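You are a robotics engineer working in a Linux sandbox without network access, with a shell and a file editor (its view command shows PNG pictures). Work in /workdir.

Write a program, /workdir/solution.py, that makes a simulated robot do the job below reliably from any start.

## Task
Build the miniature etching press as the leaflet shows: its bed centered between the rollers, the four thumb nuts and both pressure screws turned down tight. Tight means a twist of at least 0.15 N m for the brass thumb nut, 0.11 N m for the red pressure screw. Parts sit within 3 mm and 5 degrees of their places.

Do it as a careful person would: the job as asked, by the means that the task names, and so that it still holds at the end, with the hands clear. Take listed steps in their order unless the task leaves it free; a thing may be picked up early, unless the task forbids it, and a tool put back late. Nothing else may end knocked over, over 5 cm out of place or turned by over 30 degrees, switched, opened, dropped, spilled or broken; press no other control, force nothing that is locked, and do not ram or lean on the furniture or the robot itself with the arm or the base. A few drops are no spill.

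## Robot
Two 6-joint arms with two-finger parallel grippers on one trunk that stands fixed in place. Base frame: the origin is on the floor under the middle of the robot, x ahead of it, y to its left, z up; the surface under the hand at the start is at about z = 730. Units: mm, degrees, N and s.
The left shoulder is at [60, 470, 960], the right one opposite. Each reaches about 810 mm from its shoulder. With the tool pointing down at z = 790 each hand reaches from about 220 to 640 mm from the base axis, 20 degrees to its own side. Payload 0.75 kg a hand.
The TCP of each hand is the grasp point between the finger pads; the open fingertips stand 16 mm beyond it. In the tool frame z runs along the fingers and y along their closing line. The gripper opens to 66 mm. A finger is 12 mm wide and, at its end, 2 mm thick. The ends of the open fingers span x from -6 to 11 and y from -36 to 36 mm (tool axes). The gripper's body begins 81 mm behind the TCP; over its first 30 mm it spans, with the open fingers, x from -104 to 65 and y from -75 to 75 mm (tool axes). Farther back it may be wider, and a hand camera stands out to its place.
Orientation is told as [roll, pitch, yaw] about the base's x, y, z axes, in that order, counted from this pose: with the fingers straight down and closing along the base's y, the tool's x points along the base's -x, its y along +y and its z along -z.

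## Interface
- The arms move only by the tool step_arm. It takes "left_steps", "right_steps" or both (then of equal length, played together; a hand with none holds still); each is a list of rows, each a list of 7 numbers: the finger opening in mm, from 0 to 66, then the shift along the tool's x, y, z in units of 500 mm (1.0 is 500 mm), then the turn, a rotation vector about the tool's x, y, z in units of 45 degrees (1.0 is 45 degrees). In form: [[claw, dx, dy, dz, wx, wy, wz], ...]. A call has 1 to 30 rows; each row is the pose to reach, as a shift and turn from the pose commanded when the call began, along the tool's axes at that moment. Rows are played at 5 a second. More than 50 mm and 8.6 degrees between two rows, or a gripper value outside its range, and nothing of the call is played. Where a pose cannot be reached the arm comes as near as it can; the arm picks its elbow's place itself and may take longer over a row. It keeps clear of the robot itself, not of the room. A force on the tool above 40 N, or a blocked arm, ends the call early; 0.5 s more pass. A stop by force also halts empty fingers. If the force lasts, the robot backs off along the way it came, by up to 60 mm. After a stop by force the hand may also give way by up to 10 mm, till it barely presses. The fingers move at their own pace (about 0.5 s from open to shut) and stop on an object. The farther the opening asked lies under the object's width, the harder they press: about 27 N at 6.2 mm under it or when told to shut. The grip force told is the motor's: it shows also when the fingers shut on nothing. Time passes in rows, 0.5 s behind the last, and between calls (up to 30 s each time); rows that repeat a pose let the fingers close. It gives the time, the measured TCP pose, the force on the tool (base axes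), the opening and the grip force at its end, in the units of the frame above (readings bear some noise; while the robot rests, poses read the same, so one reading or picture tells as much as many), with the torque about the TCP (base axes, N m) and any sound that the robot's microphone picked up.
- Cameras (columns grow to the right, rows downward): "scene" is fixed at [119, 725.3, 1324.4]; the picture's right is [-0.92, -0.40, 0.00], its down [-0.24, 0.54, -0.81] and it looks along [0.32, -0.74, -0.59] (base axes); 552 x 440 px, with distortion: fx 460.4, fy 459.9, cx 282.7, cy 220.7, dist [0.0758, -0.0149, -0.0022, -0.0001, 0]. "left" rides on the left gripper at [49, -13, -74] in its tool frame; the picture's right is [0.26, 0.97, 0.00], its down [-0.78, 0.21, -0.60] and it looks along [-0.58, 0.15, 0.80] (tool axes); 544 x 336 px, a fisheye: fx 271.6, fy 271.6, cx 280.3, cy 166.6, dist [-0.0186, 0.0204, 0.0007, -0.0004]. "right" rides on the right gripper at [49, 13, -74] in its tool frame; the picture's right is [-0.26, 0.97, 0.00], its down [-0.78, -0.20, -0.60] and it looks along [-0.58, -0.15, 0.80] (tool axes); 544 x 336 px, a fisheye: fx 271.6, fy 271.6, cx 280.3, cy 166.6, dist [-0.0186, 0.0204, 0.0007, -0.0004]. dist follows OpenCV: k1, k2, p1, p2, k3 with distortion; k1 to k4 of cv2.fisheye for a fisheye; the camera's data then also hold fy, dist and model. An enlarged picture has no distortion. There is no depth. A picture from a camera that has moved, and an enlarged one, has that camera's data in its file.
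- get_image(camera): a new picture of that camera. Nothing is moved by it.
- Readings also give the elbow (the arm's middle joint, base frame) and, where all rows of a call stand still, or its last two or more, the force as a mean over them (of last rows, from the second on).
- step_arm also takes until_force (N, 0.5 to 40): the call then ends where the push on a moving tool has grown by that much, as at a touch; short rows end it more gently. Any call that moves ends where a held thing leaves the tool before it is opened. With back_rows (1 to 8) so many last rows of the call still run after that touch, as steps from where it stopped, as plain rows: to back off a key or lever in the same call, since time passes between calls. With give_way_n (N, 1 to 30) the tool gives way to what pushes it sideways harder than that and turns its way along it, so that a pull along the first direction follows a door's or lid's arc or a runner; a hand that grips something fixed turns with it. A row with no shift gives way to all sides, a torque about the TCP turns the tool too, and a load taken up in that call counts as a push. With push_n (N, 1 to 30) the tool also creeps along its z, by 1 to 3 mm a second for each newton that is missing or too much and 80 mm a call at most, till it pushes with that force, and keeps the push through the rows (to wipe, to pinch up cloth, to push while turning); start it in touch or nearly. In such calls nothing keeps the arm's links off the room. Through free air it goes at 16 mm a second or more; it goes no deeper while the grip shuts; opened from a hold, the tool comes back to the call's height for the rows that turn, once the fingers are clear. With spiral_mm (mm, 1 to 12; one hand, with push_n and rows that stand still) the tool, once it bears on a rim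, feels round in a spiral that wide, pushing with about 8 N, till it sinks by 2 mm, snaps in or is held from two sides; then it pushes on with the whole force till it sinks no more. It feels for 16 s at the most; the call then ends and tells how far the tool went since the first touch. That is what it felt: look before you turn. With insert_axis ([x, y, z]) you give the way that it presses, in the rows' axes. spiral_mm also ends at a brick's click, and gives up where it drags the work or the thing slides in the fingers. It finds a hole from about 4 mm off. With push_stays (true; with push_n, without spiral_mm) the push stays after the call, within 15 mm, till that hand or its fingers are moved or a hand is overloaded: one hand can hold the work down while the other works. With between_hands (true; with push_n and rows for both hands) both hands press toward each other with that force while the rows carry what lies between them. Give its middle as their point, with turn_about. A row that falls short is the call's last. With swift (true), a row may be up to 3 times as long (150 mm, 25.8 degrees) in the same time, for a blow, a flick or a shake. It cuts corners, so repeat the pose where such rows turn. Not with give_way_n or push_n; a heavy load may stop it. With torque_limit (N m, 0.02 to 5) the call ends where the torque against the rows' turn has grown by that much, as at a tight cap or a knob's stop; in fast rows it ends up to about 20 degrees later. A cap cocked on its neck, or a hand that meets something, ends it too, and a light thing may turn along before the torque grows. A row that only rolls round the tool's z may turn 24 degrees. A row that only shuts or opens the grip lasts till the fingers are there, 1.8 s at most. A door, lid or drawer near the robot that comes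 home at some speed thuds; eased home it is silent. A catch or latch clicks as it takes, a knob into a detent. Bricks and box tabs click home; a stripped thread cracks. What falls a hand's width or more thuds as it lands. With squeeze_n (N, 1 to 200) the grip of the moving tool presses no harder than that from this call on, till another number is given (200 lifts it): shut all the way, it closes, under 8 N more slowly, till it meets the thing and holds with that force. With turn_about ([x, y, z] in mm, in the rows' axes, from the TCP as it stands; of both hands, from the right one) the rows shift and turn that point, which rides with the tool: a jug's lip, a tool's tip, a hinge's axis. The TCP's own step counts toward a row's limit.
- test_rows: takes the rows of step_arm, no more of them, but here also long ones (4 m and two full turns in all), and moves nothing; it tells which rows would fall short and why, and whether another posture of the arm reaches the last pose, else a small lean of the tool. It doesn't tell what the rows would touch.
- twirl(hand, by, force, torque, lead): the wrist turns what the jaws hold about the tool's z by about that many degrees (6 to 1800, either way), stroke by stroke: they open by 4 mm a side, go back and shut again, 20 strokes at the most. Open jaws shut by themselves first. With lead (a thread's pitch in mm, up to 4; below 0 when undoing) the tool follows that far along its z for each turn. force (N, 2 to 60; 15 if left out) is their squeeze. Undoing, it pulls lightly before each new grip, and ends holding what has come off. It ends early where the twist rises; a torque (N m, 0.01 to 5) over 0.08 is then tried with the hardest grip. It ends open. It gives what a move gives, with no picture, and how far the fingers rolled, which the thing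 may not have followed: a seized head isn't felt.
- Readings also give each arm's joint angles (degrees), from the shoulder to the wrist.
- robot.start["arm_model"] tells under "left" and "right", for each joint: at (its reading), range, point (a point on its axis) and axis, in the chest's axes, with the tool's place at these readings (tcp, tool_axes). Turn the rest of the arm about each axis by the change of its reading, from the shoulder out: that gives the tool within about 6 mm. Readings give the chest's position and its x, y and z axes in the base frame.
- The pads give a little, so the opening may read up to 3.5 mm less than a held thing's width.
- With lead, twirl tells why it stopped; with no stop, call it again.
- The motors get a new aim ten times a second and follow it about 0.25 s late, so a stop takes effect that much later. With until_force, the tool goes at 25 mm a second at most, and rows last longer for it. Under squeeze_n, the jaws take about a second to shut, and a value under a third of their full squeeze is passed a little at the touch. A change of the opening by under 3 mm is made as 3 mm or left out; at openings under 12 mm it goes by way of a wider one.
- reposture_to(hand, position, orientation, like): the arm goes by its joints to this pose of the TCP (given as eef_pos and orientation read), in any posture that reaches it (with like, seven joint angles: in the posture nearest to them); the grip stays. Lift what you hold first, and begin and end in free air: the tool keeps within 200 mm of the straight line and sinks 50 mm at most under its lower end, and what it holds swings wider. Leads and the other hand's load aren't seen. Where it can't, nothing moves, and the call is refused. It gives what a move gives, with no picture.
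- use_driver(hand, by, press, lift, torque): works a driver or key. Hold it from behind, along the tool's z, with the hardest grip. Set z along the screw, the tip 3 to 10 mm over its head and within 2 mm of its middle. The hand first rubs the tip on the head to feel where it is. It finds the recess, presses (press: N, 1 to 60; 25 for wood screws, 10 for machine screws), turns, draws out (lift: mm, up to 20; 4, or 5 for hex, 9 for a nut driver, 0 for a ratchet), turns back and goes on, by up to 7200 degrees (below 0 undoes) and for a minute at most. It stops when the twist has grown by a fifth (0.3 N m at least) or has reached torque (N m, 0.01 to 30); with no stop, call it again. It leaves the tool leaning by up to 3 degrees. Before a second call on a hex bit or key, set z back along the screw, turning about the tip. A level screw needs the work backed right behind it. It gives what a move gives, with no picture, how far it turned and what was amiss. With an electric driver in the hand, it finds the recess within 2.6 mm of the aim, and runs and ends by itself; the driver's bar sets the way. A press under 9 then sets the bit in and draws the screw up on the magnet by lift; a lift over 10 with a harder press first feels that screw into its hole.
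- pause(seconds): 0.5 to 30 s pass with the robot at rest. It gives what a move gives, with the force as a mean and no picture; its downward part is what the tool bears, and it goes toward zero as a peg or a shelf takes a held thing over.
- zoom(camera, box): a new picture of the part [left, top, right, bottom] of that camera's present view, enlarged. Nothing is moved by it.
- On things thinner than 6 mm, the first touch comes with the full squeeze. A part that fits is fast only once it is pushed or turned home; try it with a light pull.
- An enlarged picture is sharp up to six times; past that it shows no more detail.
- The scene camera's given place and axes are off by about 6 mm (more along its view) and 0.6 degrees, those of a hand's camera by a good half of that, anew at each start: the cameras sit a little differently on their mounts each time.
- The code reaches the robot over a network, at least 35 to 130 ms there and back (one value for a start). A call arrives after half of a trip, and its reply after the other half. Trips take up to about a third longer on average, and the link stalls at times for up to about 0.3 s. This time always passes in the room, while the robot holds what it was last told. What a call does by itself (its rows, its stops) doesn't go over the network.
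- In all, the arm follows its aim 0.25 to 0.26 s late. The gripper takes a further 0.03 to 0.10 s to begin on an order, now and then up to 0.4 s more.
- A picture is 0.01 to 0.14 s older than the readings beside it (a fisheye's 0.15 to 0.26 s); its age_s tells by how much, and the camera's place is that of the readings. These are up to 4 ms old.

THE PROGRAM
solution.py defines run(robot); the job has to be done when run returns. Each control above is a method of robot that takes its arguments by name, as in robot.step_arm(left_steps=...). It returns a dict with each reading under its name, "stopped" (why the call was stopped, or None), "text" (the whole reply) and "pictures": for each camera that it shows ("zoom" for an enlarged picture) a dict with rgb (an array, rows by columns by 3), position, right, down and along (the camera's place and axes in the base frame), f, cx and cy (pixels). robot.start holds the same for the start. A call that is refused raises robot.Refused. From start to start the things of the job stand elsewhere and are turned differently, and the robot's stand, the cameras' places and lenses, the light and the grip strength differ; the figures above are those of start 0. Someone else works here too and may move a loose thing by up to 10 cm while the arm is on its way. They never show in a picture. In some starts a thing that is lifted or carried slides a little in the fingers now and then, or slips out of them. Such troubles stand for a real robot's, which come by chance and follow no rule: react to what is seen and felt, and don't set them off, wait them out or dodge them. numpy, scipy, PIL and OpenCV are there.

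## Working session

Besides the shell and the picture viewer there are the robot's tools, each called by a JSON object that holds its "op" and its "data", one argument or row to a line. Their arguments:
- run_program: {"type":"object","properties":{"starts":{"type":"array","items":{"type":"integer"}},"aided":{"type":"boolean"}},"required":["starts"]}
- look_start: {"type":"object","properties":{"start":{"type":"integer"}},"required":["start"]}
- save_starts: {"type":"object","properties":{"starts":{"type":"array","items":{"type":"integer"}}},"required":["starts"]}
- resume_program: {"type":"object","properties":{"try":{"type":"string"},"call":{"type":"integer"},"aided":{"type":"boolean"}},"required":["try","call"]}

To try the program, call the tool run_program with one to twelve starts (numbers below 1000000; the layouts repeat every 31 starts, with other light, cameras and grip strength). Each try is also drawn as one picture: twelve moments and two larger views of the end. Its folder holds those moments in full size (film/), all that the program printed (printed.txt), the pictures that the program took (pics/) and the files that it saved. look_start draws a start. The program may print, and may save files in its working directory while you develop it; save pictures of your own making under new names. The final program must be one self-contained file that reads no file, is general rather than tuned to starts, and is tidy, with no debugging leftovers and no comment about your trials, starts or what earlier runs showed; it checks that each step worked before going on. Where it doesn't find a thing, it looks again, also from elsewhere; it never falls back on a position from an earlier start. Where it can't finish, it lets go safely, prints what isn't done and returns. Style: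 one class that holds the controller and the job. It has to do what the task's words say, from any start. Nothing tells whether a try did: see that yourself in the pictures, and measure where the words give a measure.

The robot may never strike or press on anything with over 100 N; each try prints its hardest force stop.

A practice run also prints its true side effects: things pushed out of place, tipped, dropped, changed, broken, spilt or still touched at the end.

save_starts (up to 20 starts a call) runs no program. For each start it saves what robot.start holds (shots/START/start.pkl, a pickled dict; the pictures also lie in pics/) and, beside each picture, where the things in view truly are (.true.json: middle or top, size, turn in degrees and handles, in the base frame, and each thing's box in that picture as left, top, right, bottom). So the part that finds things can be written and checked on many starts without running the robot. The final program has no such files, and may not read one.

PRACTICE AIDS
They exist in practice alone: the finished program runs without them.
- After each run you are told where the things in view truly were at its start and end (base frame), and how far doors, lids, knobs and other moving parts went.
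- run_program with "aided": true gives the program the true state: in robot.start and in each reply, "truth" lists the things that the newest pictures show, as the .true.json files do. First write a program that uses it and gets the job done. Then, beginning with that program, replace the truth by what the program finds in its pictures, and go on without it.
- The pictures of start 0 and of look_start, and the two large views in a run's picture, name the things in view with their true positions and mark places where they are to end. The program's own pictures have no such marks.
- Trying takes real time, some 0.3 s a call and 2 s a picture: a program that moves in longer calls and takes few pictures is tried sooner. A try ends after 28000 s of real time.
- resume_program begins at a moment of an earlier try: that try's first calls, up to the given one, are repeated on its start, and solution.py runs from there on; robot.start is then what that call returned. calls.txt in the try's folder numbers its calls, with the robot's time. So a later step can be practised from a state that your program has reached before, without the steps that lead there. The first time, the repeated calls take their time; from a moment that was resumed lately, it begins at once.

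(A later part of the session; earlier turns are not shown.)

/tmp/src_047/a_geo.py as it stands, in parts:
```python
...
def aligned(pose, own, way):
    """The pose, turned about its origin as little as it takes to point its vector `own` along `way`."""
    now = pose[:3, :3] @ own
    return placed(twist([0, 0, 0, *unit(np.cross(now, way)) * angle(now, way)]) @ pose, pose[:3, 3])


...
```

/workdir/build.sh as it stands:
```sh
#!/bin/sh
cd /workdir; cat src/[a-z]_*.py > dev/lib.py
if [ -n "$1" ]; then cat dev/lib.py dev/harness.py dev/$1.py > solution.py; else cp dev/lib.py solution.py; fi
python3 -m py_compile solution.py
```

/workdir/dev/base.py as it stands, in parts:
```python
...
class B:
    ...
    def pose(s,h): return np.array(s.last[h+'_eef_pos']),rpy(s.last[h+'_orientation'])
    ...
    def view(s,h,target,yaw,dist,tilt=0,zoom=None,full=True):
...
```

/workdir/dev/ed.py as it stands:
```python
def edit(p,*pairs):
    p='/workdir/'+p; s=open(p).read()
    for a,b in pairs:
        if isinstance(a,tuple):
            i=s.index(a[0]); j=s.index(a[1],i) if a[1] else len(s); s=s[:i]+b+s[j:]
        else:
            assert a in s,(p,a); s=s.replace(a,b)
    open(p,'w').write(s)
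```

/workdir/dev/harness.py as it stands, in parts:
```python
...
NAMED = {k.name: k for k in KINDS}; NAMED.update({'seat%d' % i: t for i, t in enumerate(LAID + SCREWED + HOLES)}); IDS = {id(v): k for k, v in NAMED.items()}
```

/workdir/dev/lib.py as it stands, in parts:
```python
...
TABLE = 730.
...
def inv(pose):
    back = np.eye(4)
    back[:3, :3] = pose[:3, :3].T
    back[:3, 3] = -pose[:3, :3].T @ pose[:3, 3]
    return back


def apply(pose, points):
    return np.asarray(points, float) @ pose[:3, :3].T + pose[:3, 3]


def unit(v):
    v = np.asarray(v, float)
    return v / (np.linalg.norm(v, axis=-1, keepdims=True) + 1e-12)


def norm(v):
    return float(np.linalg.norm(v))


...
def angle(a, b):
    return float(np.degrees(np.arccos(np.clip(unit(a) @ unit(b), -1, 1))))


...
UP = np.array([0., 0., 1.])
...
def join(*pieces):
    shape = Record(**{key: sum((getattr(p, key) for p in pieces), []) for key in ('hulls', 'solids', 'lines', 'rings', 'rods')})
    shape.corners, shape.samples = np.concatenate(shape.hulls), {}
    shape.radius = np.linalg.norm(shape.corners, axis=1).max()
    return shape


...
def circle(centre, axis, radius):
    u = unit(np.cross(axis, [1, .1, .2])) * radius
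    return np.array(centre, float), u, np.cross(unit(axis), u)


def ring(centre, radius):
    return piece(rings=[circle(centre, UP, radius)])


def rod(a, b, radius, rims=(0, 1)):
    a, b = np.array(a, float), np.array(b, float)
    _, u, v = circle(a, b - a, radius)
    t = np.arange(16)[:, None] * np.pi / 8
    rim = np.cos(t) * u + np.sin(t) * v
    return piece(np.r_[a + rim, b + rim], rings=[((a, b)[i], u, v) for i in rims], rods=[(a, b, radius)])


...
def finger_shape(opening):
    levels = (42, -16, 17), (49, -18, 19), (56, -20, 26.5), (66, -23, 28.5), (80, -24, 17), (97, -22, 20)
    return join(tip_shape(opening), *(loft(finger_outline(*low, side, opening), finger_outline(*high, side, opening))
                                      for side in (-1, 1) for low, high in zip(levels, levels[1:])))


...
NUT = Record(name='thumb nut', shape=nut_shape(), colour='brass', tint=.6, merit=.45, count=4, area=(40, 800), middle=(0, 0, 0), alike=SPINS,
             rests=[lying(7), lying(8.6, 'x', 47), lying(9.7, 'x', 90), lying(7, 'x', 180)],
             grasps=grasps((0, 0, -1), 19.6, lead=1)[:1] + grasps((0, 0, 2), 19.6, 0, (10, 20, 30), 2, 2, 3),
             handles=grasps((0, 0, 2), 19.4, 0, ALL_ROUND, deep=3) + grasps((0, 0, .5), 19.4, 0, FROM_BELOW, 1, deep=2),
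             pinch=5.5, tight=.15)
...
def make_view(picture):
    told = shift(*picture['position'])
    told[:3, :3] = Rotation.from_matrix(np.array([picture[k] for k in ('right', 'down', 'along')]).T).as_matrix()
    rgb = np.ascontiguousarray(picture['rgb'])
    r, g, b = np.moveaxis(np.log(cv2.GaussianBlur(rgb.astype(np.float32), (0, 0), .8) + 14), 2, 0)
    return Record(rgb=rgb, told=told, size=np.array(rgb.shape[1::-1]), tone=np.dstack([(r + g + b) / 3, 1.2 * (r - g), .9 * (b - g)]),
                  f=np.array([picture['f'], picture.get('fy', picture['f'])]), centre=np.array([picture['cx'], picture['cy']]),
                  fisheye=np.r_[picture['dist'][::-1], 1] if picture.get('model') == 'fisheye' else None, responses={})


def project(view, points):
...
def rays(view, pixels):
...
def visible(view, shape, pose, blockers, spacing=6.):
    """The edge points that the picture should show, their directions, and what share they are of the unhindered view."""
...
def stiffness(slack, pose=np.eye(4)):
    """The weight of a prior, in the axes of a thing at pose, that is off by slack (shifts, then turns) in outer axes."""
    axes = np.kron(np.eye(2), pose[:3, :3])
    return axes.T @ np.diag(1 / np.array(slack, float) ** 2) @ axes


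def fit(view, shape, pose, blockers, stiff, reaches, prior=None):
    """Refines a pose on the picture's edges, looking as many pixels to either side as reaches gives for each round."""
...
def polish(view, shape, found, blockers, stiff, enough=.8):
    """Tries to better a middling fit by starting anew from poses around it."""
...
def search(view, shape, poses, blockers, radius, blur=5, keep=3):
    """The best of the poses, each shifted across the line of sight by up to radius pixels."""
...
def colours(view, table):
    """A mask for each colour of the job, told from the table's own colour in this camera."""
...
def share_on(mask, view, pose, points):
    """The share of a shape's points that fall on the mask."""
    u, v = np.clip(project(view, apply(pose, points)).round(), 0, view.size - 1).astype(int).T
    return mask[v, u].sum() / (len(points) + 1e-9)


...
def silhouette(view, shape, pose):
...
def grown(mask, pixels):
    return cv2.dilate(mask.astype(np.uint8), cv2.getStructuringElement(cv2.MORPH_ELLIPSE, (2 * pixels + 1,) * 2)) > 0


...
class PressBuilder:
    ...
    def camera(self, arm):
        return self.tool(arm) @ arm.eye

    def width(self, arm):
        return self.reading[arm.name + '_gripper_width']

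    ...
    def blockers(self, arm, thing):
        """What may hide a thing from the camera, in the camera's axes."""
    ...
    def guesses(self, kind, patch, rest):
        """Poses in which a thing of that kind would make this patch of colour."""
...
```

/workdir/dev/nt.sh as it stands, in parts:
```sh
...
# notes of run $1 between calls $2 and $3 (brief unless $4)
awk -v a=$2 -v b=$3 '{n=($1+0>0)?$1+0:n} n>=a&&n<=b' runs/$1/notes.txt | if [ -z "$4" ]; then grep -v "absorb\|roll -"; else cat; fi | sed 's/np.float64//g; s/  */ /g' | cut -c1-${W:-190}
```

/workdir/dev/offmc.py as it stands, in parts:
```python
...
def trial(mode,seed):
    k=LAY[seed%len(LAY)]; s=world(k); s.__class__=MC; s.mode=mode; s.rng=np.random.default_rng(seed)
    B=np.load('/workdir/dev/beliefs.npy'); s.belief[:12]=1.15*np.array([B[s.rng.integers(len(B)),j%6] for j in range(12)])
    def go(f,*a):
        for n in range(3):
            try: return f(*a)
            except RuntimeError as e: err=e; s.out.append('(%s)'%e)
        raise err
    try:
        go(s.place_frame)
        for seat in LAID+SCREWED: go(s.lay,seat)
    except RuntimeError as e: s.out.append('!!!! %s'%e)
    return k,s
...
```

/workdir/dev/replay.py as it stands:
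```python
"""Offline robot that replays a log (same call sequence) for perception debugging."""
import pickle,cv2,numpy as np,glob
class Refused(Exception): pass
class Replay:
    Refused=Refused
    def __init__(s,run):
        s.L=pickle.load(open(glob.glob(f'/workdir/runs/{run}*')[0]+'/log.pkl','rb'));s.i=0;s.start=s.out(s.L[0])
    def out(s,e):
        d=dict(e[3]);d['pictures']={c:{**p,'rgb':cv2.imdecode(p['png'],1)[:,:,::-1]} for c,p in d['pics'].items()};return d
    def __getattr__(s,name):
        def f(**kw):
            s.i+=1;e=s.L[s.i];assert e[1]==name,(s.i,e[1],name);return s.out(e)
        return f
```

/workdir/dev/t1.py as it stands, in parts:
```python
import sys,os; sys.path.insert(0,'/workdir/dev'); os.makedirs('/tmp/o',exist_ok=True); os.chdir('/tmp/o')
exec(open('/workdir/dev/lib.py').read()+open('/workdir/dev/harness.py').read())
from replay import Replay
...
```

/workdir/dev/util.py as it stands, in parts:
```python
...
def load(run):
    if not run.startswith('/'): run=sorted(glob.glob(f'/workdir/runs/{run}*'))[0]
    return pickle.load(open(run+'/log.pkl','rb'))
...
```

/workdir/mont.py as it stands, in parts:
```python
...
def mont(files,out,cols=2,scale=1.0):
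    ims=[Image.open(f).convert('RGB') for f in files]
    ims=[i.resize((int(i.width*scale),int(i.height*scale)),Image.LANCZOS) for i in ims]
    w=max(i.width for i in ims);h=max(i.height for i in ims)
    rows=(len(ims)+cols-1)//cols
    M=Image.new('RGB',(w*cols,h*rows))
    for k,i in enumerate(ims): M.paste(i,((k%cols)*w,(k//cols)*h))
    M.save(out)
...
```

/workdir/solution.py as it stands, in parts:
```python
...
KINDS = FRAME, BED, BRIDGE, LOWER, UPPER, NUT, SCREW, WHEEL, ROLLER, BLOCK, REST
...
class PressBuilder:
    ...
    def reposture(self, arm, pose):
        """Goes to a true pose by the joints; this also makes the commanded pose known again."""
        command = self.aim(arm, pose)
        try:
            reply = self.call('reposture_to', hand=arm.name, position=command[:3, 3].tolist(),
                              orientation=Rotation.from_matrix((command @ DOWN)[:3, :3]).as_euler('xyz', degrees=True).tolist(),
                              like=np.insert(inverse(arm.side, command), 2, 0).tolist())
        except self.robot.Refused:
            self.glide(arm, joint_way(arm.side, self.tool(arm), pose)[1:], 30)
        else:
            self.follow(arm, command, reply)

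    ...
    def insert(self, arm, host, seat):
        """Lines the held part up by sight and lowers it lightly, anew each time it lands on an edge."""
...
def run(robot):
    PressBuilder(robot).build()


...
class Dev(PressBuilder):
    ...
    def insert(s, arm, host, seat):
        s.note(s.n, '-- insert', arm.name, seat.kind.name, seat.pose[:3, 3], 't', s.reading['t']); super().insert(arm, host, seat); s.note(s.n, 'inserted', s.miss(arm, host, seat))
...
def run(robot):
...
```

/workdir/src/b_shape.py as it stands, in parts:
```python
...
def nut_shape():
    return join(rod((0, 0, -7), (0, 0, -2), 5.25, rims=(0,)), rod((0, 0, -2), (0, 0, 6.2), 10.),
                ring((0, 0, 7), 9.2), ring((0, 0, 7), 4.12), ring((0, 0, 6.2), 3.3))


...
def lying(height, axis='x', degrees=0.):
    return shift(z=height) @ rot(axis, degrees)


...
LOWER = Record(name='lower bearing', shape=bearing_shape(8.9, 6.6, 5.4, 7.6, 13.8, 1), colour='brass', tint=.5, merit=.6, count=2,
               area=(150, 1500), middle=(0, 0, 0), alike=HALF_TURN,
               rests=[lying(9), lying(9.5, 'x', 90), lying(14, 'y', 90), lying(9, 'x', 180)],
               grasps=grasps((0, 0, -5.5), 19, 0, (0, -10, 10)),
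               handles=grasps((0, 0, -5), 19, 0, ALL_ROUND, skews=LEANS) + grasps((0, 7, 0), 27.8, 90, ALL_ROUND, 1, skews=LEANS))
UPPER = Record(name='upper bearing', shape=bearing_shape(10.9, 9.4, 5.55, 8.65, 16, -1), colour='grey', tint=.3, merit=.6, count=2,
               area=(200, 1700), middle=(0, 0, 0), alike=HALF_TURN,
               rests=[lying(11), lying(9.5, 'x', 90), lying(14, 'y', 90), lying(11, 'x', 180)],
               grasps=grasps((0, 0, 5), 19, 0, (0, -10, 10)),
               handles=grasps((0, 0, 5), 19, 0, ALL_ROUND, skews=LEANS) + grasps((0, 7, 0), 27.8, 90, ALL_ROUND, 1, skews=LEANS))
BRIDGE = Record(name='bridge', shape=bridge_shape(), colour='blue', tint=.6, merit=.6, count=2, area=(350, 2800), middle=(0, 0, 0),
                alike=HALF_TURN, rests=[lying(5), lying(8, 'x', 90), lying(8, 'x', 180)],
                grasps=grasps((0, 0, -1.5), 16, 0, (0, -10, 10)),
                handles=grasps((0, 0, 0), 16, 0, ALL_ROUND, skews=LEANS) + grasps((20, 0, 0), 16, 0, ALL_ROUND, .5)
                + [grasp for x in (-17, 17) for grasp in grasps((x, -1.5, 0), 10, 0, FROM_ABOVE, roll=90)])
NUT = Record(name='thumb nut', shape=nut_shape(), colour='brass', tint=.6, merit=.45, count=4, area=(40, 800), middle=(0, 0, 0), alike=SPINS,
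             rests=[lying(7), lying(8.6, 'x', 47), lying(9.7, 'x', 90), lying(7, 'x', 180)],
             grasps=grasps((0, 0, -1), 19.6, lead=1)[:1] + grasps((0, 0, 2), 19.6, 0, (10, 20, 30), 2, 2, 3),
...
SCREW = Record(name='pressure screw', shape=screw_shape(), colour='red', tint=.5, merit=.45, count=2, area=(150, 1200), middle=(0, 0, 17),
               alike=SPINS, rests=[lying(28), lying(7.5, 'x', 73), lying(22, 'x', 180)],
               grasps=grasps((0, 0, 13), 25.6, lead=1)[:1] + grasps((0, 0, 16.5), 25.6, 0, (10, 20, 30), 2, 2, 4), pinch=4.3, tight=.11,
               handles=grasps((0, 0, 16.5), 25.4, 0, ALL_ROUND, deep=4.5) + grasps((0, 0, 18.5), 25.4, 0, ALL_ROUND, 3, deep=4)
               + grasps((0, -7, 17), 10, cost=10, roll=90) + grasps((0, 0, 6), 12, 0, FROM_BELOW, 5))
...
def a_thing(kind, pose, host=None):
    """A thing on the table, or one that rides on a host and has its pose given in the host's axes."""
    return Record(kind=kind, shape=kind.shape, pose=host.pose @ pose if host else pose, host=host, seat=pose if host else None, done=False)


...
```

```bash
cd /workdir; ls -la runs/*/log.pkl | awk '{print $5,$9}'; cp solution.py dev/sol_051.py; mkdir -p /tmp/cases; cat > dev/cases.py <<'E'
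# replays a run with the program that made it and dumps each identify / see of a loose thing
import sys,os,io; sys.path.insert(0,'/workdir/dev')
from replay import Replay
run_=sys.argv[1]; os.makedirs('/tmp/rp_'+run_,exist_ok=True); os.chdir('/tmp/rp_'+run_)
exec(open(sys.argv[2]).read())
class R(Replay):
    def __getattr__(s,name):
        def f(**kw):
            e=s.L[s.i+1]
            if name=='reposture_to' and e[1]!=name: raise s.Refused()
            s.i+=1; assert e[1]==name,(s.i,e[1],name); return s.out(e)
        return f
rb=R(run_); CASES=[]
def snap(s,**extra):
    st={k:v for k,v in s.__dict__.items() if k not in ('robot','log','tried','truth')}; st['reading']={k:v for k,v in s.reading.items() if k not in('pictures','pics')}
    class Pk(pickle.Pickler):
        def persistent_id(self,o): return IDS.get(id(o)) or ('lens' if any(o is a.lens for a in s.arms) else None) or next(('shape '+k.name for k in KINDS if o is k.shape),None)
    b=io.BytesIO(); Pk(b).dump((st,extra)); e=rb.L[rb.i+1]
    CASES.append(dict(run=run_,n=e[0],state=b.getvalue(),entry=e[3]))
_i,_s=Dev.identify,Dev.see
def identify(s,arm,patch,kinds):
    i=rb.i; snap(s,what='id',arm=arm,patch=patch,kinds=kinds); _i(s,arm,patch,kinds)
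    if rb.i==i: CASES.pop()
def see(s,arm,thing,doubt=10.):
    if thing is not s.frame and not thing.host: snap(s,what='see',arm=arm,thing=thing,doubt=doubt)
    return _s(s,arm,thing,doubt)
Dev.identify,Dev.see,Dev.save,Dev.draw=identify,see,lambda s:0,lambda *a:0
try: run(rb)
except BaseException as e: print('ended',repr(e))
print(run_,rb.i,len(rb.L),len(CASES))
pickle.dump((CASES,rb.L[0][3]),open('/workdir/dev/cases_%s.pkl'%run_,'wb'))
E
export OMP_NUM_THREADS=1 OPENBLAS_NUM_THREADS=1; time (for s in 124 128 132 145; do echo 051_start$s; done | xargs -P2 -I{} python3 dev/cases.py {} /workdir/dev/sol_051.py 2>&1 | grep -v "once more\|gave up\|STOP")
```

```text
210510 runs/004_start0/log.pkl
27579950 runs/005_start0/log.pkl
6874180 runs/006_start0/log.pkl
1329879 runs/007_start0/log.pkl
5742346 runs/008_start0/log.pkl
5317560 runs/008_start4/log.pkl
6299766 runs/008_start9/log.pkl
6133501 runs/009_start0/log.pkl
18380148 runs/010_start0/log.pkl
2390602 runs/011_start0/log.pkl
21126339 runs/012_start5/log.pkl
993677 runs/014_start5/log.pkl
1351541 runs/015_start5/log.pkl
1404833 runs/016_start5/log.pkl
864120 runs/017_start5/log.pkl
11317269 runs/018_start5/log.pkl
568862 runs/019_start5/log.pkl
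848842 runs/020_start5/log.pkl
9305588 runs/021_start5/log.pkl
1025804 runs/022_start5/log.pkl
3362446 runs/023_start5/log.pkl
36205669 runs/024_start5/log.pkl
20256768 runs/025_start1/log.pkl
16235119 runs/025_start14/log.pkl
19981402 runs/025_start16/log.pkl
15499977 runs/025_start3/log.pkl
15533405 runs/025_start8/log.pkl
22098966 runs/025_start9/log.pkl
6792133 runs/029_start5/log.pkl
6274144 runs/030_start5/log.pkl
49501 runs/031_start5/log.pkl
6332753 runs/032_start5/log.pkl
17435684 runs/033_start5/log.pkl
25624945 runs/034_start5/log.pkl
8607160 runs/035_start5/log.pkl
30448569 runs/036_start5/log.pkl
16736820 runs/038_start13/log.pkl
16887920 runs/038_start14/log.pkl
16583867 runs/038_start19/log.pkl
15110418 runs/038_start2/log.pkl
12971220 runs/038_start3/log.pkl
19702909 runs/038_start4/log.pkl
20678774 runs/038_start7/log.pkl
17775758 runs/038_start9/log.pkl
38762190 runs/041_start0/log.pkl
23675986 runs/043_start40/log.pkl
23148444 runs/050_start124/log.pkl
16335142 runs/050_start128/log.pkl
23947849 runs/050_start132/log.pkl
19426942 runs/050_start145/log.pkl
130228807 runs/051_start124/log.pkl
87025186 runs/051_start128/log.pkl
92713830 runs/051_start132/log.pkl
105436865 runs/051_start145/log.pkl
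ended IndexError('list index out of range')
051_start128 870 871 148
ended IndexError('list index out of range')
051_start124 1066 1067 198
ended RuntimeError('a pose was out of reach')
051_start132 901 902 165
ended IndexError('list index out of range')
051_start145 1042 1043 189
real	4m0.356s
user	7m13.291s
sys	0m2.154s
```

```bash
cd /workdir; cat > dev/caselib.py <<'E'
import sys,os,io,glob,copy; sys.path.insert(0,'/workdir/dev')
exec(open(os.environ.get('LIB','/workdir/dev/lib.py')).read()); exec(open('/workdir/dev/harness.py').read())
from util import mont
def unpack(d):
    d=dict(d); d['pictures']={c:{**p,'rgb':cv2.imdecode(p['png'],1)[:,:,::-1]} for c,p in d['pics'].items()}; return d
class Off(PressBuilder):
    def call(s,control,**kw): return s.reply
def cases(pattern='*'):
    for f in sorted(glob.glob('/workdir/dev/cases_%s.pkl'%pattern)):
        C,start=pickle.load(open(f,'rb')); lens=make_view(unpack(start)['pictures']['left'])
        for c in C: c['lens']=lens; c['name']='%s:%d'%(c['run'].split('start')[1],c['n']); yield c
def setup(c):
    class Un(pickle.Unpickler):
        def persistent_load(self,k): return c['lens'] if k=='lens' else NAMED[k[6:]].shape if k.startswith('shape ') else NAMED[k]
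    st,x=Un(io.BytesIO(c['state'])).load(); s=Off.__new__(Off); s.__dict__.update(st); s.reply=unpack(c['entry']); x=Record(**x)
    x.view=make_view(s.reply['pictures']['zoom']); tr=c['entry'].get('truth') or []; tr=sum(tr.values(),[]) if isinstance(tr,dict) else tr
    at=x.patch.spot if x.what=='id' else x.thing.pose[:3,3]
    x.true=min(tr,key=lambda t:norm(np.subtract(t['centre'],at)[:2]),default=None)
    if x.true and norm(np.subtract(x.true['centre'],at)[:2])>32: x.true=None
    return s,x
def overlay(view,shape,pose,text='',bl=()):
    im=(255*(view.rgb/255.)**.75).astype(np.uint8)
    if shape is not None:
        p,_,_=visible(view,shape,pose,bl,5)
        for u in project(view,apply(pose,p)) if len(p) else (): cv2.circle(im,(int(u[0]*16),int(u[1]*16)),10,(255,0,0),-1,cv2.LINE_AA,4)
        u=project(view,pose[:3,3])[0]; h=int(1.25*shape.radius*view.f[0]/norm(pose[:3,3]))
        im=cv2.resize(cv2.getRectSubPix(im,(2*h,2*h),tuple(map(float,u))),(320,320),interpolation=cv2.INTER_CUBIC)
    else: im=cv2.resize(im,(320,320))
    cv2.putText(im,text,(2,14),0,.45,(0,0,0),3); cv2.putText(im,text,(2,14),0,.45,(255,255,0),1); return im
E
cat > /tmp/t.py <<'E'
exec(open('/workdir/dev/caselib.py').read())
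from collections import Counter
N=Counter(); L=[]
for c in cases():
    s,x=setup(c); k=(x.what,x.true['name'] if x.true else None,x.true.get('tilt') if x.true else None); N[k]+=1
    if x.true and 'nut' in x.true['name'] and x.true['tilt']: L.append((c['name'],x.what,x.true['tilt'])); t=x.true
print(sorted(N.items(),key=str)); print(L); print(t)
E
python3 /tmp/t.py
```

```text
[(('id', 'black upper bearing', 0), 11), (('id', 'black upper bearing', 180), 2), (('id', 'black upper bearing', 90), 28), (('id', 'brass lower bearing', 0), 9), (('id', 'brass lower bearing', 180), 2), (('id', 'brass lower bearing', 90), 4), (('id', 'brass thumb nut', 0), 24), (('id', 'brass thumb nut', 180), 2), (('id', 'brass thumb nut', 50), 2), (('id', 'brass thumb nut', 90), 19), (('id', 'handwheel roller', 9), 1), (('id', 'miniature press bed', 0), 7), (('id', 'press bridge', 0), 21), (('id', 'press bridge', 180), 4), (('id', 'press bridge', 90), 6), (('id', 'red pressure screw', 0), 7), (('id', 'red pressure screw', 73), 7), (('id', 'screw block', 0), 3), (('id', None, None), 80), (('see', 'black upper bearing', 0), 30), (('see', 'black upper bearing', 180), 4), (('see', 'black upper bearing', 90), 20), (('see', 'brass lower bearing', 0), 30), (('see', 'brass lower bearing', 180), 6), (('see', 'brass lower bearing', 90), 29), (('see', 'brass thumb nut', 0), 71), (('see', 'brass thumb nut', 180), 5), (('see', 'brass thumb nut', 50), 15), (('see', 'brass thumb nut', 90), 30), (('see', 'press bridge', 0), 48), (('see', 'press bridge', 180), 10), (('see', 'press bridge', 90), 19), (('see', 'red pressure screw', 0), 26), (('see', 'red pressure screw', 73), 25), (('see', 'screw block', 0), 13), (('see', None, None), 80)]
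[('124:147', 'id', 90), ('124:151', 'see', 90), ('124:154', 'see', 90), ('124:156', 'see', 90), ('124:172', 'see', 180), ('124:219', 'id', 90), ('124:222', 'see', 90), ('124:225', 'see', 90), ('124:227', 'see', 90), ('124:229', 'see', 90), ('124:246', 'see', 50), ('124:250', 'see', 50), ('124:253', 'see', 50), ('124:255', 'see', 50), ('124:257', 'see', 50), ('124:303', 'id', 50), ('124:306', 'see', 50), ('124:309', 'see', 50), ('124:311', 'see', 50), ('128:221', 'id', 90), ('128:224', 'see', 90), ('128:227', 'see', 90), ('128:229', 'see', 90), ('128:244', 'see', 180), ('128:248', 'see', 180), ('128:251', 'see', 180), ('128:259', 'id', 180), ('128:301', 'id', 90), ('128:304', 'see', 90), ('128:307', 'see', 90), ('128:324', 'see', 50), ('128:328', 'see', 50), ('128:331', 'see', 50), ('128:333', 'see', 50), ('128:404', 'id', 90), ('128:407', 'see', 90), ('128:410', 'see', 90), ('128:412', 'see', 90), ('132:233', 'id', 90), ('132:237', 'see', 90), ('132:240', 'see', 90), ('132:242', 'see', 90), ('132:259', 'see', 180), ('132:264', 'id', 180), ('132:288', 'id', 90), ('132:291', 'see', 90), ('132:294', 'see', 90), ('132:296', 'see', 90), ('145:237', 'id', 90), ('145:241', 'id', 90), ('145:277', 'id', 90), ('145:280', 'see', 90), ('145:287', 'id', 90), ('145:290', 'see', 90), ('145:304', 'id', 90), ('145:307', 'see', 90), ('145:314', 'id', 90), ('145:317', 'see', 90), ('145:324', 'id', 90), ('145:327', 'see', 90), ('145:342', 'id', 90), ('145:345', 'see', 90), ('145:402', 'id', 90), ('145:403', 'id', 50), ('145:407', 'see', 50), ('145:410', 'see', 50), ('145:412', 'see', 50), ('145:433', 'see', 90), ('145:440', 'id', 90), ('145:443', 'see', 90), ('145:457', 'id', 90), ('145:460', 'see', 90), ('145:566', 'id', 90)]
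{'name': 'brass thumb nut', 'centre': [442.0, -353.0, 740.0], 'size': [20.0, 19.0, 14.0], 'yaw': -89.0, 'tilt': 90, 'foot_top_z': [726.0, 753.0]}
```

```bash
cd /workdir; cat > /tmp/t.py <<'E'
exec(open('/workdir/dev/caselib.py').read())
want='124:151 124:154 124:172 124:225 124:246 124:253 124:309 128:227 128:244 128:248 128:251 128:259 128:307 128:331 128:410 132:240 132:259 132:264 132:294 145:280 145:290 145:410 145:237 145:433'.split()
P0=dict(rf=6.5,zf0=-6.3,zf1=-4.7,rface=5.8,rn=4.8,zb=-1.2,rb=9.2,zbf=-2.,rc=4.1)
def shape(p):
    p=Record(**p)
    return join(rod((0,0,p.zf0),(0,0,p.zf1),p.rf),rod((0,0,p.zf1),(0,0,p.zbf),p.rn,rims=(1,)),rod((0,0,p.zb),(0,0,6.2),10.),
        ring((0,0,7),9.2),ring((0,0,7),4.12),ring((0,0,6.2),3.3),ring((0,0,-7),p.rface),ring((0,0,-7),p.rc),ring((0,0,p.zf0),3.3),ring((0,0,p.zbf),p.rb))
D=[]; sh=shape(P0)
for c in cases():
    if c['name'] not in want: continue
    s,x=setup(c); cam=s.camera(x.arm); m=colours(x.view,x.arm.table)['brass']
    n,lab,st,ce=cv2.connectedComponentsWithStats(m.astype(np.uint8)); k=1+st[1:,4].argmax(); ray=cam[:3,:3]@rays(x.view,ce[k])[0]
    patch=Record(ray=ray,spot=cam[:3,3]+ray*(TABLE+10-cam[2,3])/ray[2]); rest=NUT.rests[{0:0,50:1,90:2,180:3}[x.true['tilt']]]
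    bl=[(finger_shape(s.width(x.arm)),inv(x.arm.eye),.8)]; best=None
    for pose in s.guesses(NUT,patch,rest)[::2]:
        for p in search(x.view,sh,[inv(cam)@pose],bl,50):
            f=fit(x.view,sh,p,bl,stiffness((10,10,4,3,3,15),cam@p),(16,12,8,5,3,2,2,2)); b=silhouette(x.view,sh,f.pose); f.iou=(b&(lab==k)).sum()/(b|(lab==k)).sum()
            if not best or f.score*f.iou**2>best.score*best.iou**2: best=f
    best=polish(x.view,sh,best,bl,stiffness((5,5,5,4,4,4)),.9)
    D.append([c['name'],x.view,bl,best.pose])
def total(p,keep=False):
    sh=shape(p); t=0
    for d in D:
        f=fit(d[1],sh,d[3],d[2],stiffness((3,3,3,3,3,3)),(3,2)); t+=f.score
        if keep: d[3]=f.pose
    return t/len(D)
best=total(P0,True); print(best)
for step in .5,.25,.12:
    for k in P0:
        for sg in 1,-1:
            while True:
                p={**P0,k:P0[k]+sg*step}; t=total(p)
                if t>best+.0003: P0,best=p,t
                else: break
    best=total(P0,True); print(step,best,{k:round(v,2) for k,v in P0.items()})
mont([overlay(d[1],shape(P0),d[3],d[0],d[2]) for d in D],cols=6,scale=.75)
E
export OMP_NUM_THREADS=1; time python3 /tmp/t.py
```

```text
0.6165744344278471
0.5 0.6658966459539964 {'rf': 6.5, 'zf0': -6.3, 'zf1': -3.7, 'rface': 5.8, 'rn': 4.8, 'zb': -2.2, 'rb': 9.2, 'zbf': -2.0, 'rc': 4.1}
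0.25 0.6675000881275773 {'rf': 6.5, 'zf0': -6.3, 'zf1': -3.7, 'rface': 5.8, 'rn': 4.8, 'zb': -2.2, 'rb': 9.2, 'zbf': -2.0, 'rc': 4.1}
0.12 0.6692011895006469 {'rf': 6.5, 'zf0': -6.18, 'zf1': -3.7, 'rface': 5.8, 'rn': 4.8, 'zb': -2.2, 'rb': 9.2, 'zbf': -2.0, 'rc': 4.1}
real	0m30.134s
user	0m29.828s
sys	0m0.286s
```

View /workdir/pics/a.png

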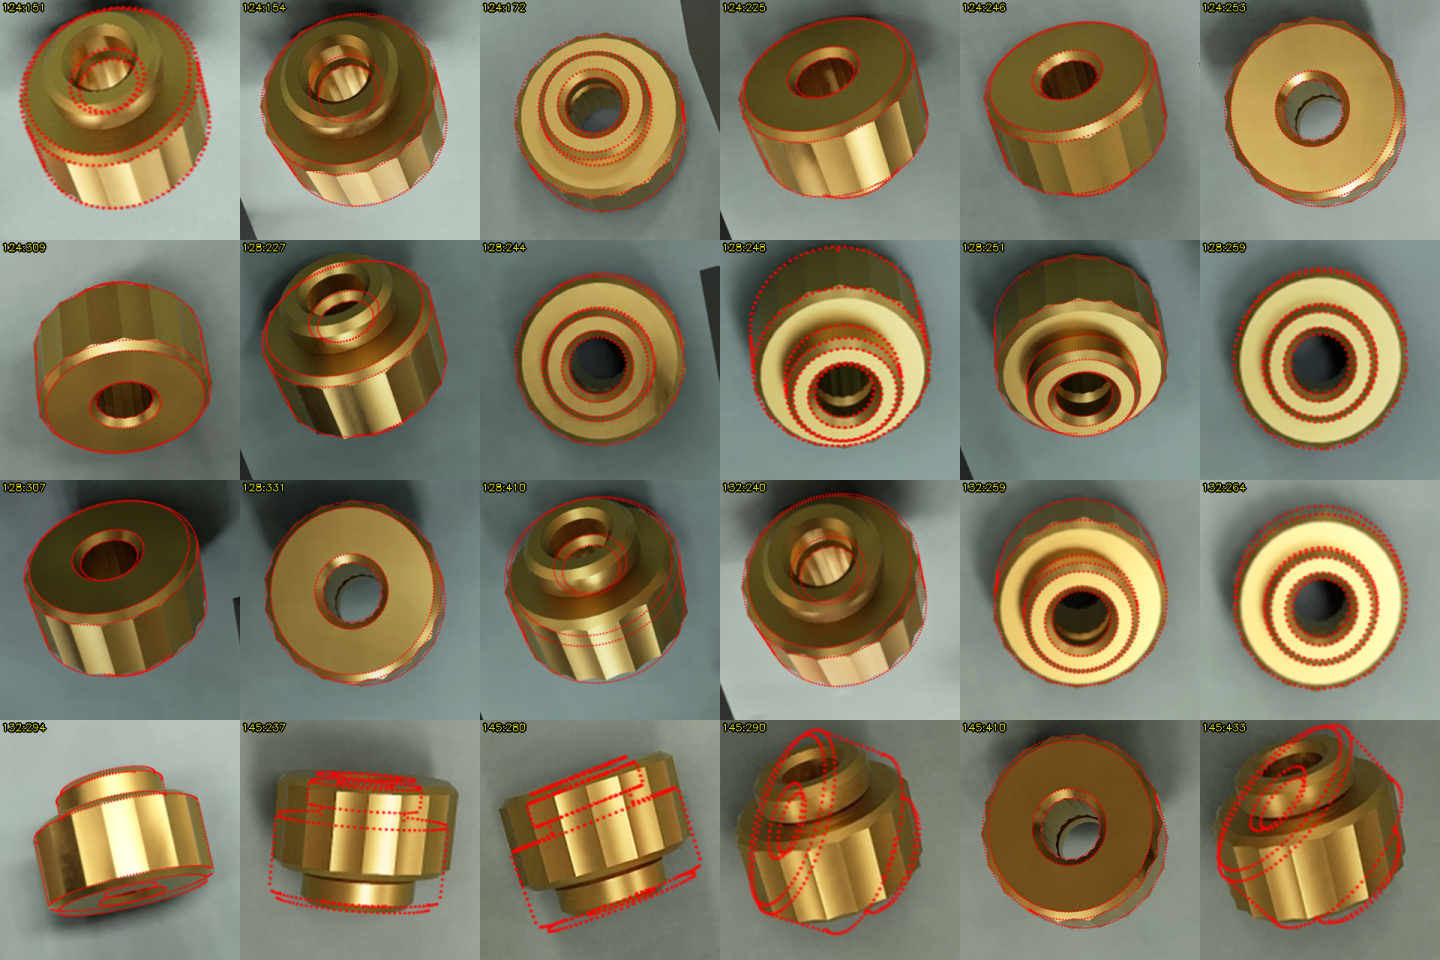

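```bash
cd /workdir; python3 - <<'E'
exec(open('dev/ed.py').read())
edit('src/a_geo.py',("    now = pose[:3, :3] @ own\n","    now = pose[:3, :3] @ own + 1e-8\n"))
E
./build.sh; export OMP_NUM_THREADS=1; time python3 /tmp/t.py
```

```text
0.6491424970933917
0.5 0.7318652756636097 {'rf': 6.5, 'zf0': -6.3, 'zf1': -3.7, 'rface': 5.8, 'rn': 4.8, 'zb': -2.2, 'rb': 9.2, 'zbf': -2.0, 'rc': 4.1}
0.25 0.7381972957810765 {'rf': 6.5, 'zf0': -6.05, 'zf1': -3.7, 'rface': 5.8, 'rn': 4.8, 'zb': -2.2, 'rb': 9.2, 'zbf': -2.0, 'rc': 4.1}
0.12 0.7496368818870774 {'rf': 6.5, 'zf0': -6.17, 'zf1': -3.7, 'rface': 5.68, 'rn': 4.8, 'zb': -2.2, 'rb': 9.2, 'zbf': -2.0, 'rc': 4.1}
real	0m34.986s
user	0m34.532s
sys	0m0.323s
```

View /workdir/pics/a.png

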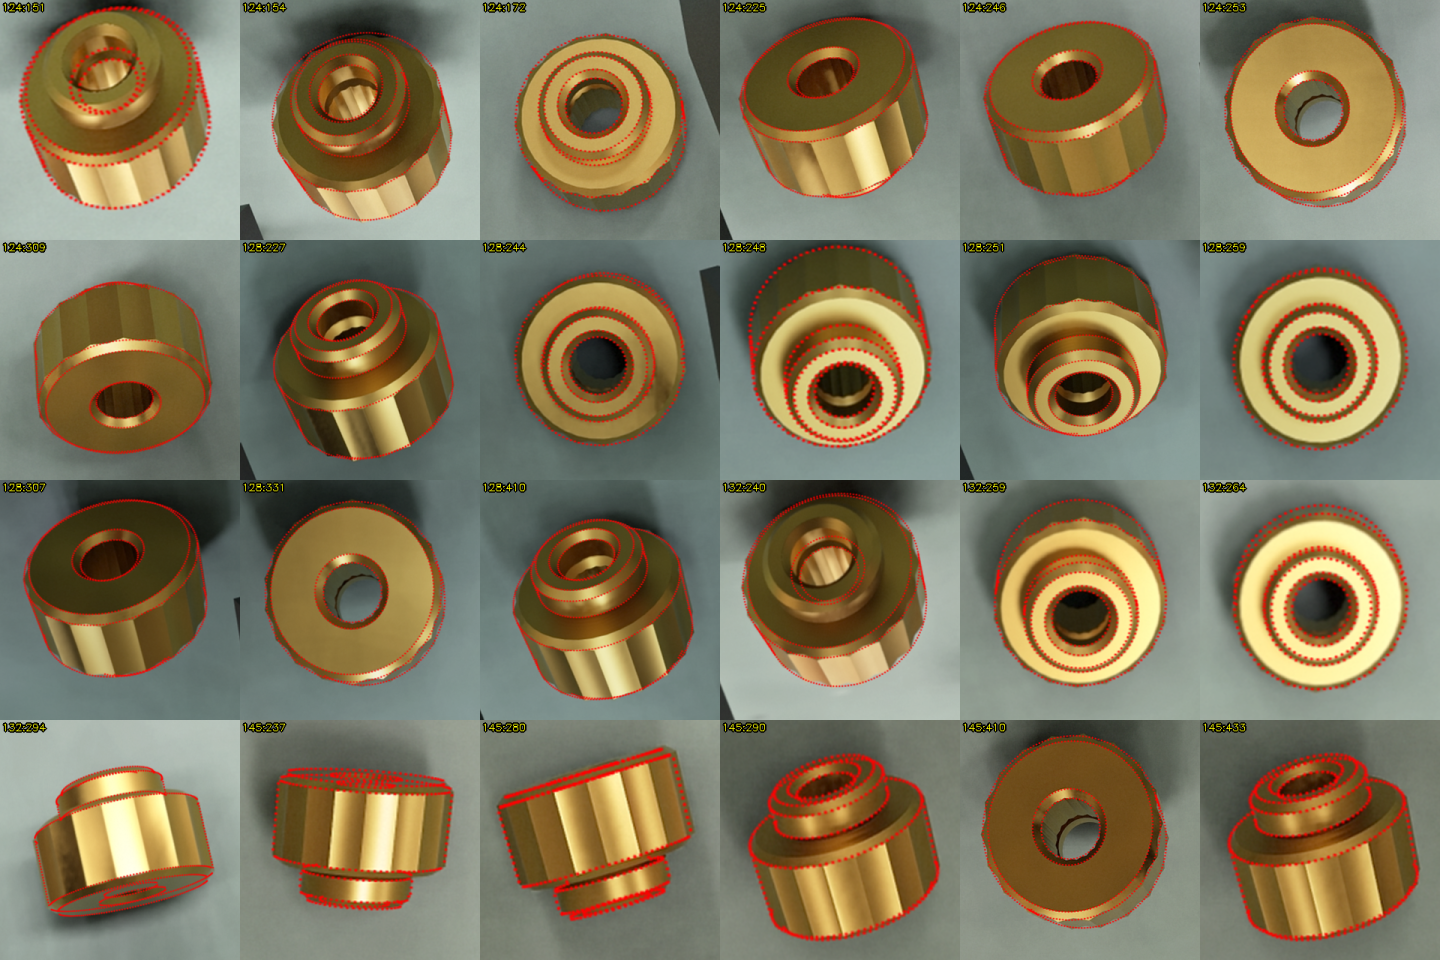

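```bash
cd /workdir; python3 - <<'E'
exec(open('dev/ed.py').read())
edit('src/b_shape.py',("""    return join(rod((0, 0, -7), (0, 0, -2), 5.25, rims=(0,)), rod((0, 0, -2), (0, 0, 6.2), 10.),
                ring((0, 0, 7), 9.2), ring((0, 0, 7), 4.12), ring((0, 0, 6.2), 3.3))""",
"""    return join(rod((0, 0, -7), (0, 0, -2), 4.12, rims=(0,)), rod((0, 0, -6.2), (0, 0, -3.7), 6.5), rod((0, 0, -2.1), (0, 0, 6.2), 10.),
                *(ring((0, 0, z), radius) for z, radius in ((7, 9.2), (7, 4.12), (6.2, 3.3), (-6.2, 3.3), (-7, 5.7))))"""),
("lying(8.6, 'x', 47)","lying(8.8, 'x', 50)"))
E
./build.sh; cat > /tmp/h.py <<'E'
exec(open('/workdir/dev/caselib.py').read())
W={'upper':UPPER,'lower':LOWER,'nut':NUT,'bridge':BRIDGE,'pressure':SCREW}
out=[]
for c in cases(sys.argv[1]):
    s,x=setup(c)
    kind=x.true and next((k for w,k in W.items() if w in x.true['name']),None)
    if not kind or x.what=='id' and x.patch.colour!=kind.colour: continue
    cam=s.camera(x.arm); view=x.view; masks=colours(view,x.arm.table)
    if x.what=='see':
        s.things=[t for t in s.things if t is not x.thing]; p=apply(x.thing.pose,kind.middle); ray=unit(p-cam[:3,3]); patch=Record(ray=ray,spot=cam[:3,3]+ray*(TABLE+10-cam[2,3])/ray[2])
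    else: patch=x.patch
    gx,gy=(cv2.Sobel(view.tone,cv2.CV_32F,*d,scale=1/8) for d in((1,0),(0,1))); E=np.clip((np.sqrt((gx*gx+gy*gy).sum(2))-.012)/.05,0,1)
    H=[]
    for ri,rest in enumerate(kind.rests):
        poses=s.guesses(kind,patch,rest); thing=a_thing(kind,poses[0]); bl=s.blockers(x.arm,thing); doubt=6+.3*kind.shape.radius
        poses=[inv(cam)@p for p in poses]; scale=view.f[0]/norm(poses[0][:3,3])
        for rank,p in enumerate(search(view,kind.shape,poses,bl,int(min(doubt*scale,200))+4,keep=8)):
            f=fit(view,kind.shape,p,bl,stiffness((10,10,4,2,2,15),cam@p),(16,12,8,5,3,2,2,2))
            if not f.score: continue
            body=silhouette(view,kind.shape,f.pose); m=masks[kind.colour]
            dots=np.zeros(body.shape,bool); u,v=np.clip(project(view,apply(f.pose,f.points)).round(),0,view.size-1).astype(int).T; dots[v,u]=1
            H.append(dict(ri=ri,rank=rank,score=f.score,n=len(f.points),inside=(m&body).sum()/((m&grown(body,20)).sum()+1),ex=E[grown(dots,4)].sum(),inb=E[grown(body,4)].sum(),pose=f.pose,world=cam@f.pose,
                tint=share_on(grown(m,4),view,f.pose,f.points),bare=share_on(~grown(~masks['table'],3),view,f.pose,f.points),tab=masks['table'][body].mean()))
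    out.append(dict(name=c['name'],what=x.what,kind=kind.name,true=x.true,H=H,doubt=getattr(x,'doubt',0)))
pickle.dump(out,open('/tmp/hyp_%s.pkl'%sys.argv[1],'wb'))
E
export OMP_NUM_THREADS=1 OPENBLAS_NUM_THREADS=1; time (for s in 124 128 132 145; do echo 051_start$s; done | xargs -P2 -I{} python3 /tmp/h.py {})
```

```text
real	7m46.801s
user	12m25.854s
sys	0m2.545s
```

```bash
cd /workdir; cat > /tmp/e.py <<'E'
exec(open('/workdir/dev/caselib.py').read())
D=sum((pickle.load(open(f,'rb')) for f in sorted(glob.glob('/tmp/hyp_*.pkl'))),[])
def right(d):
    k=NAMED[d['kind']]; t=d['true']
    return min(range(len(k.rests)),key=lambda i:abs(angle(k.rests[i][:3,2],UP)-t['tilt'])+abs(k.rests[i][2,3]+TABLE-t['centre'][2]))
def good(d,h):
    k=NAMED[d['kind']]; return h['score']>k.merit-.05 and h['tint']>=k.tint and h['n']>25 and h['bare']<(.45 if h['score']>.72 else .25)
def ev(f,show=False):
    bad=[];M=[]
    for d in D:
        H=[h for h in d['H'] if h['rank']<5 and good(d,h)]
        if not H: continue
        r=right(d); a=max([f(h) for h in H if h['ri']==r],default=1e-9); b=max([f(h) for h in H if h['ri']!=r],default=1e-9)
        M.append(np.clip(np.log(a/b),-1,1))
        if a<b*1.04: bad.append((d['name'],d['what'],d['kind'][:5],r,max([h for h in H if h['ri']!=r],key=f)['ri'],round(a/b,2)))
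    print('n',len(M),'wrong',sum(m<0 for m in M),'pct',np.percentile(M,[2,5,10,25]).round(2), bad if show else '')
if __name__=='__main__':
  ev(lambda h:h['score']*h['inside']*(1 if h['ri']==0 else .85))
  for p in 0,.3,.5,.75,1:
    for i in 0,.5,1:
        print(p,i,end=' '); ev(lambda h:h['score']*h['inside']**i*h['ex']**p)
  for p in .5,1: print('frac',p,end=' '); ev(lambda h:h['score']*h['inside']*(h['ex']/h['inb'])**p)
  ev(lambda h:h['score']*h['inside']*h['ex']**.5,True)
E
python3 /tmp/e.py | sed 's/np.float64//g; s/np.float32//g'
```

```text
n 510 wrong 8 pct [0.01 0.07 0.11 0.3 ] 
0 0 n 510 wrong 60 pct [-0.08 -0.05 -0.02  0.22] 
0 0.5 n 510 wrong 60 pct [-0.08 -0.05 -0.02  0.24] 
0 1 n 510 wrong 59 pct [-0.08 -0.05 -0.02  0.25] 
0.3 0 n 510 wrong 12 pct [-0.    0.03  0.06  0.3 ] 
0.3 0.5 n 510 wrong 12 pct [-0.    0.03  0.06  0.32] 
0.3 1 n 510 wrong 13 pct [-0.01  0.03  0.06  0.34] 
0.5 0 n 510 wrong 2 pct [0.05 0.09 0.12 0.35] 
0.5 0.5 n 510 wrong 2 pct [0.05 0.09 0.12 0.36] 
0.5 1 n 510 wrong 2 pct [0.05 0.08 0.12 0.38] 
0.75 0 n 510 wrong 2 pct [0.12 0.15 0.18 0.41] 
0.75 0.5 n 510 wrong 2 pct [0.11 0.15 0.18 0.43] 
0.75 1 n 510 wrong 2 pct [0.11 0.15 0.18 0.44] 
1 0 n 510 wrong 2 pct [0.14 0.19 0.24 0.47] 
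1 0.5 n 510 wrong 2 pct [0.13 0.19 0.24 0.48] 
1 1 n 510 wrong 2 pct [0.14 0.19 0.24 0.48] 
frac 0.5 n 510 wrong 2 pct [0.05 0.09 0.12 0.36] 
frac 1 n 510 wrong 2 pct [0.13 0.18 0.23 0.45] 
n 510 wrong 2 pct [0.05 0.08 0.12 0.38] [('124:52', 'id', 'bridg', 0, 2, (1.04)), ('124:958', 'see', 'bridg', 0, 2, (1.03)), ('128:62', 'id', 'bridg', 0, 2, (1.04)), ('132:56', 'id', 'upper', 0, 3, (0.98)), ('132:848', 'see', 'bridg', 2, 0, (0.85)), ('145:941', 'id', 'bridg', 0, 2, (1.01)), ('145:944', 'see', 'bridg', 0, 2, (1.04)), ('145:1042', 'id', 'bridg', 0, 2, (1.0))]
```

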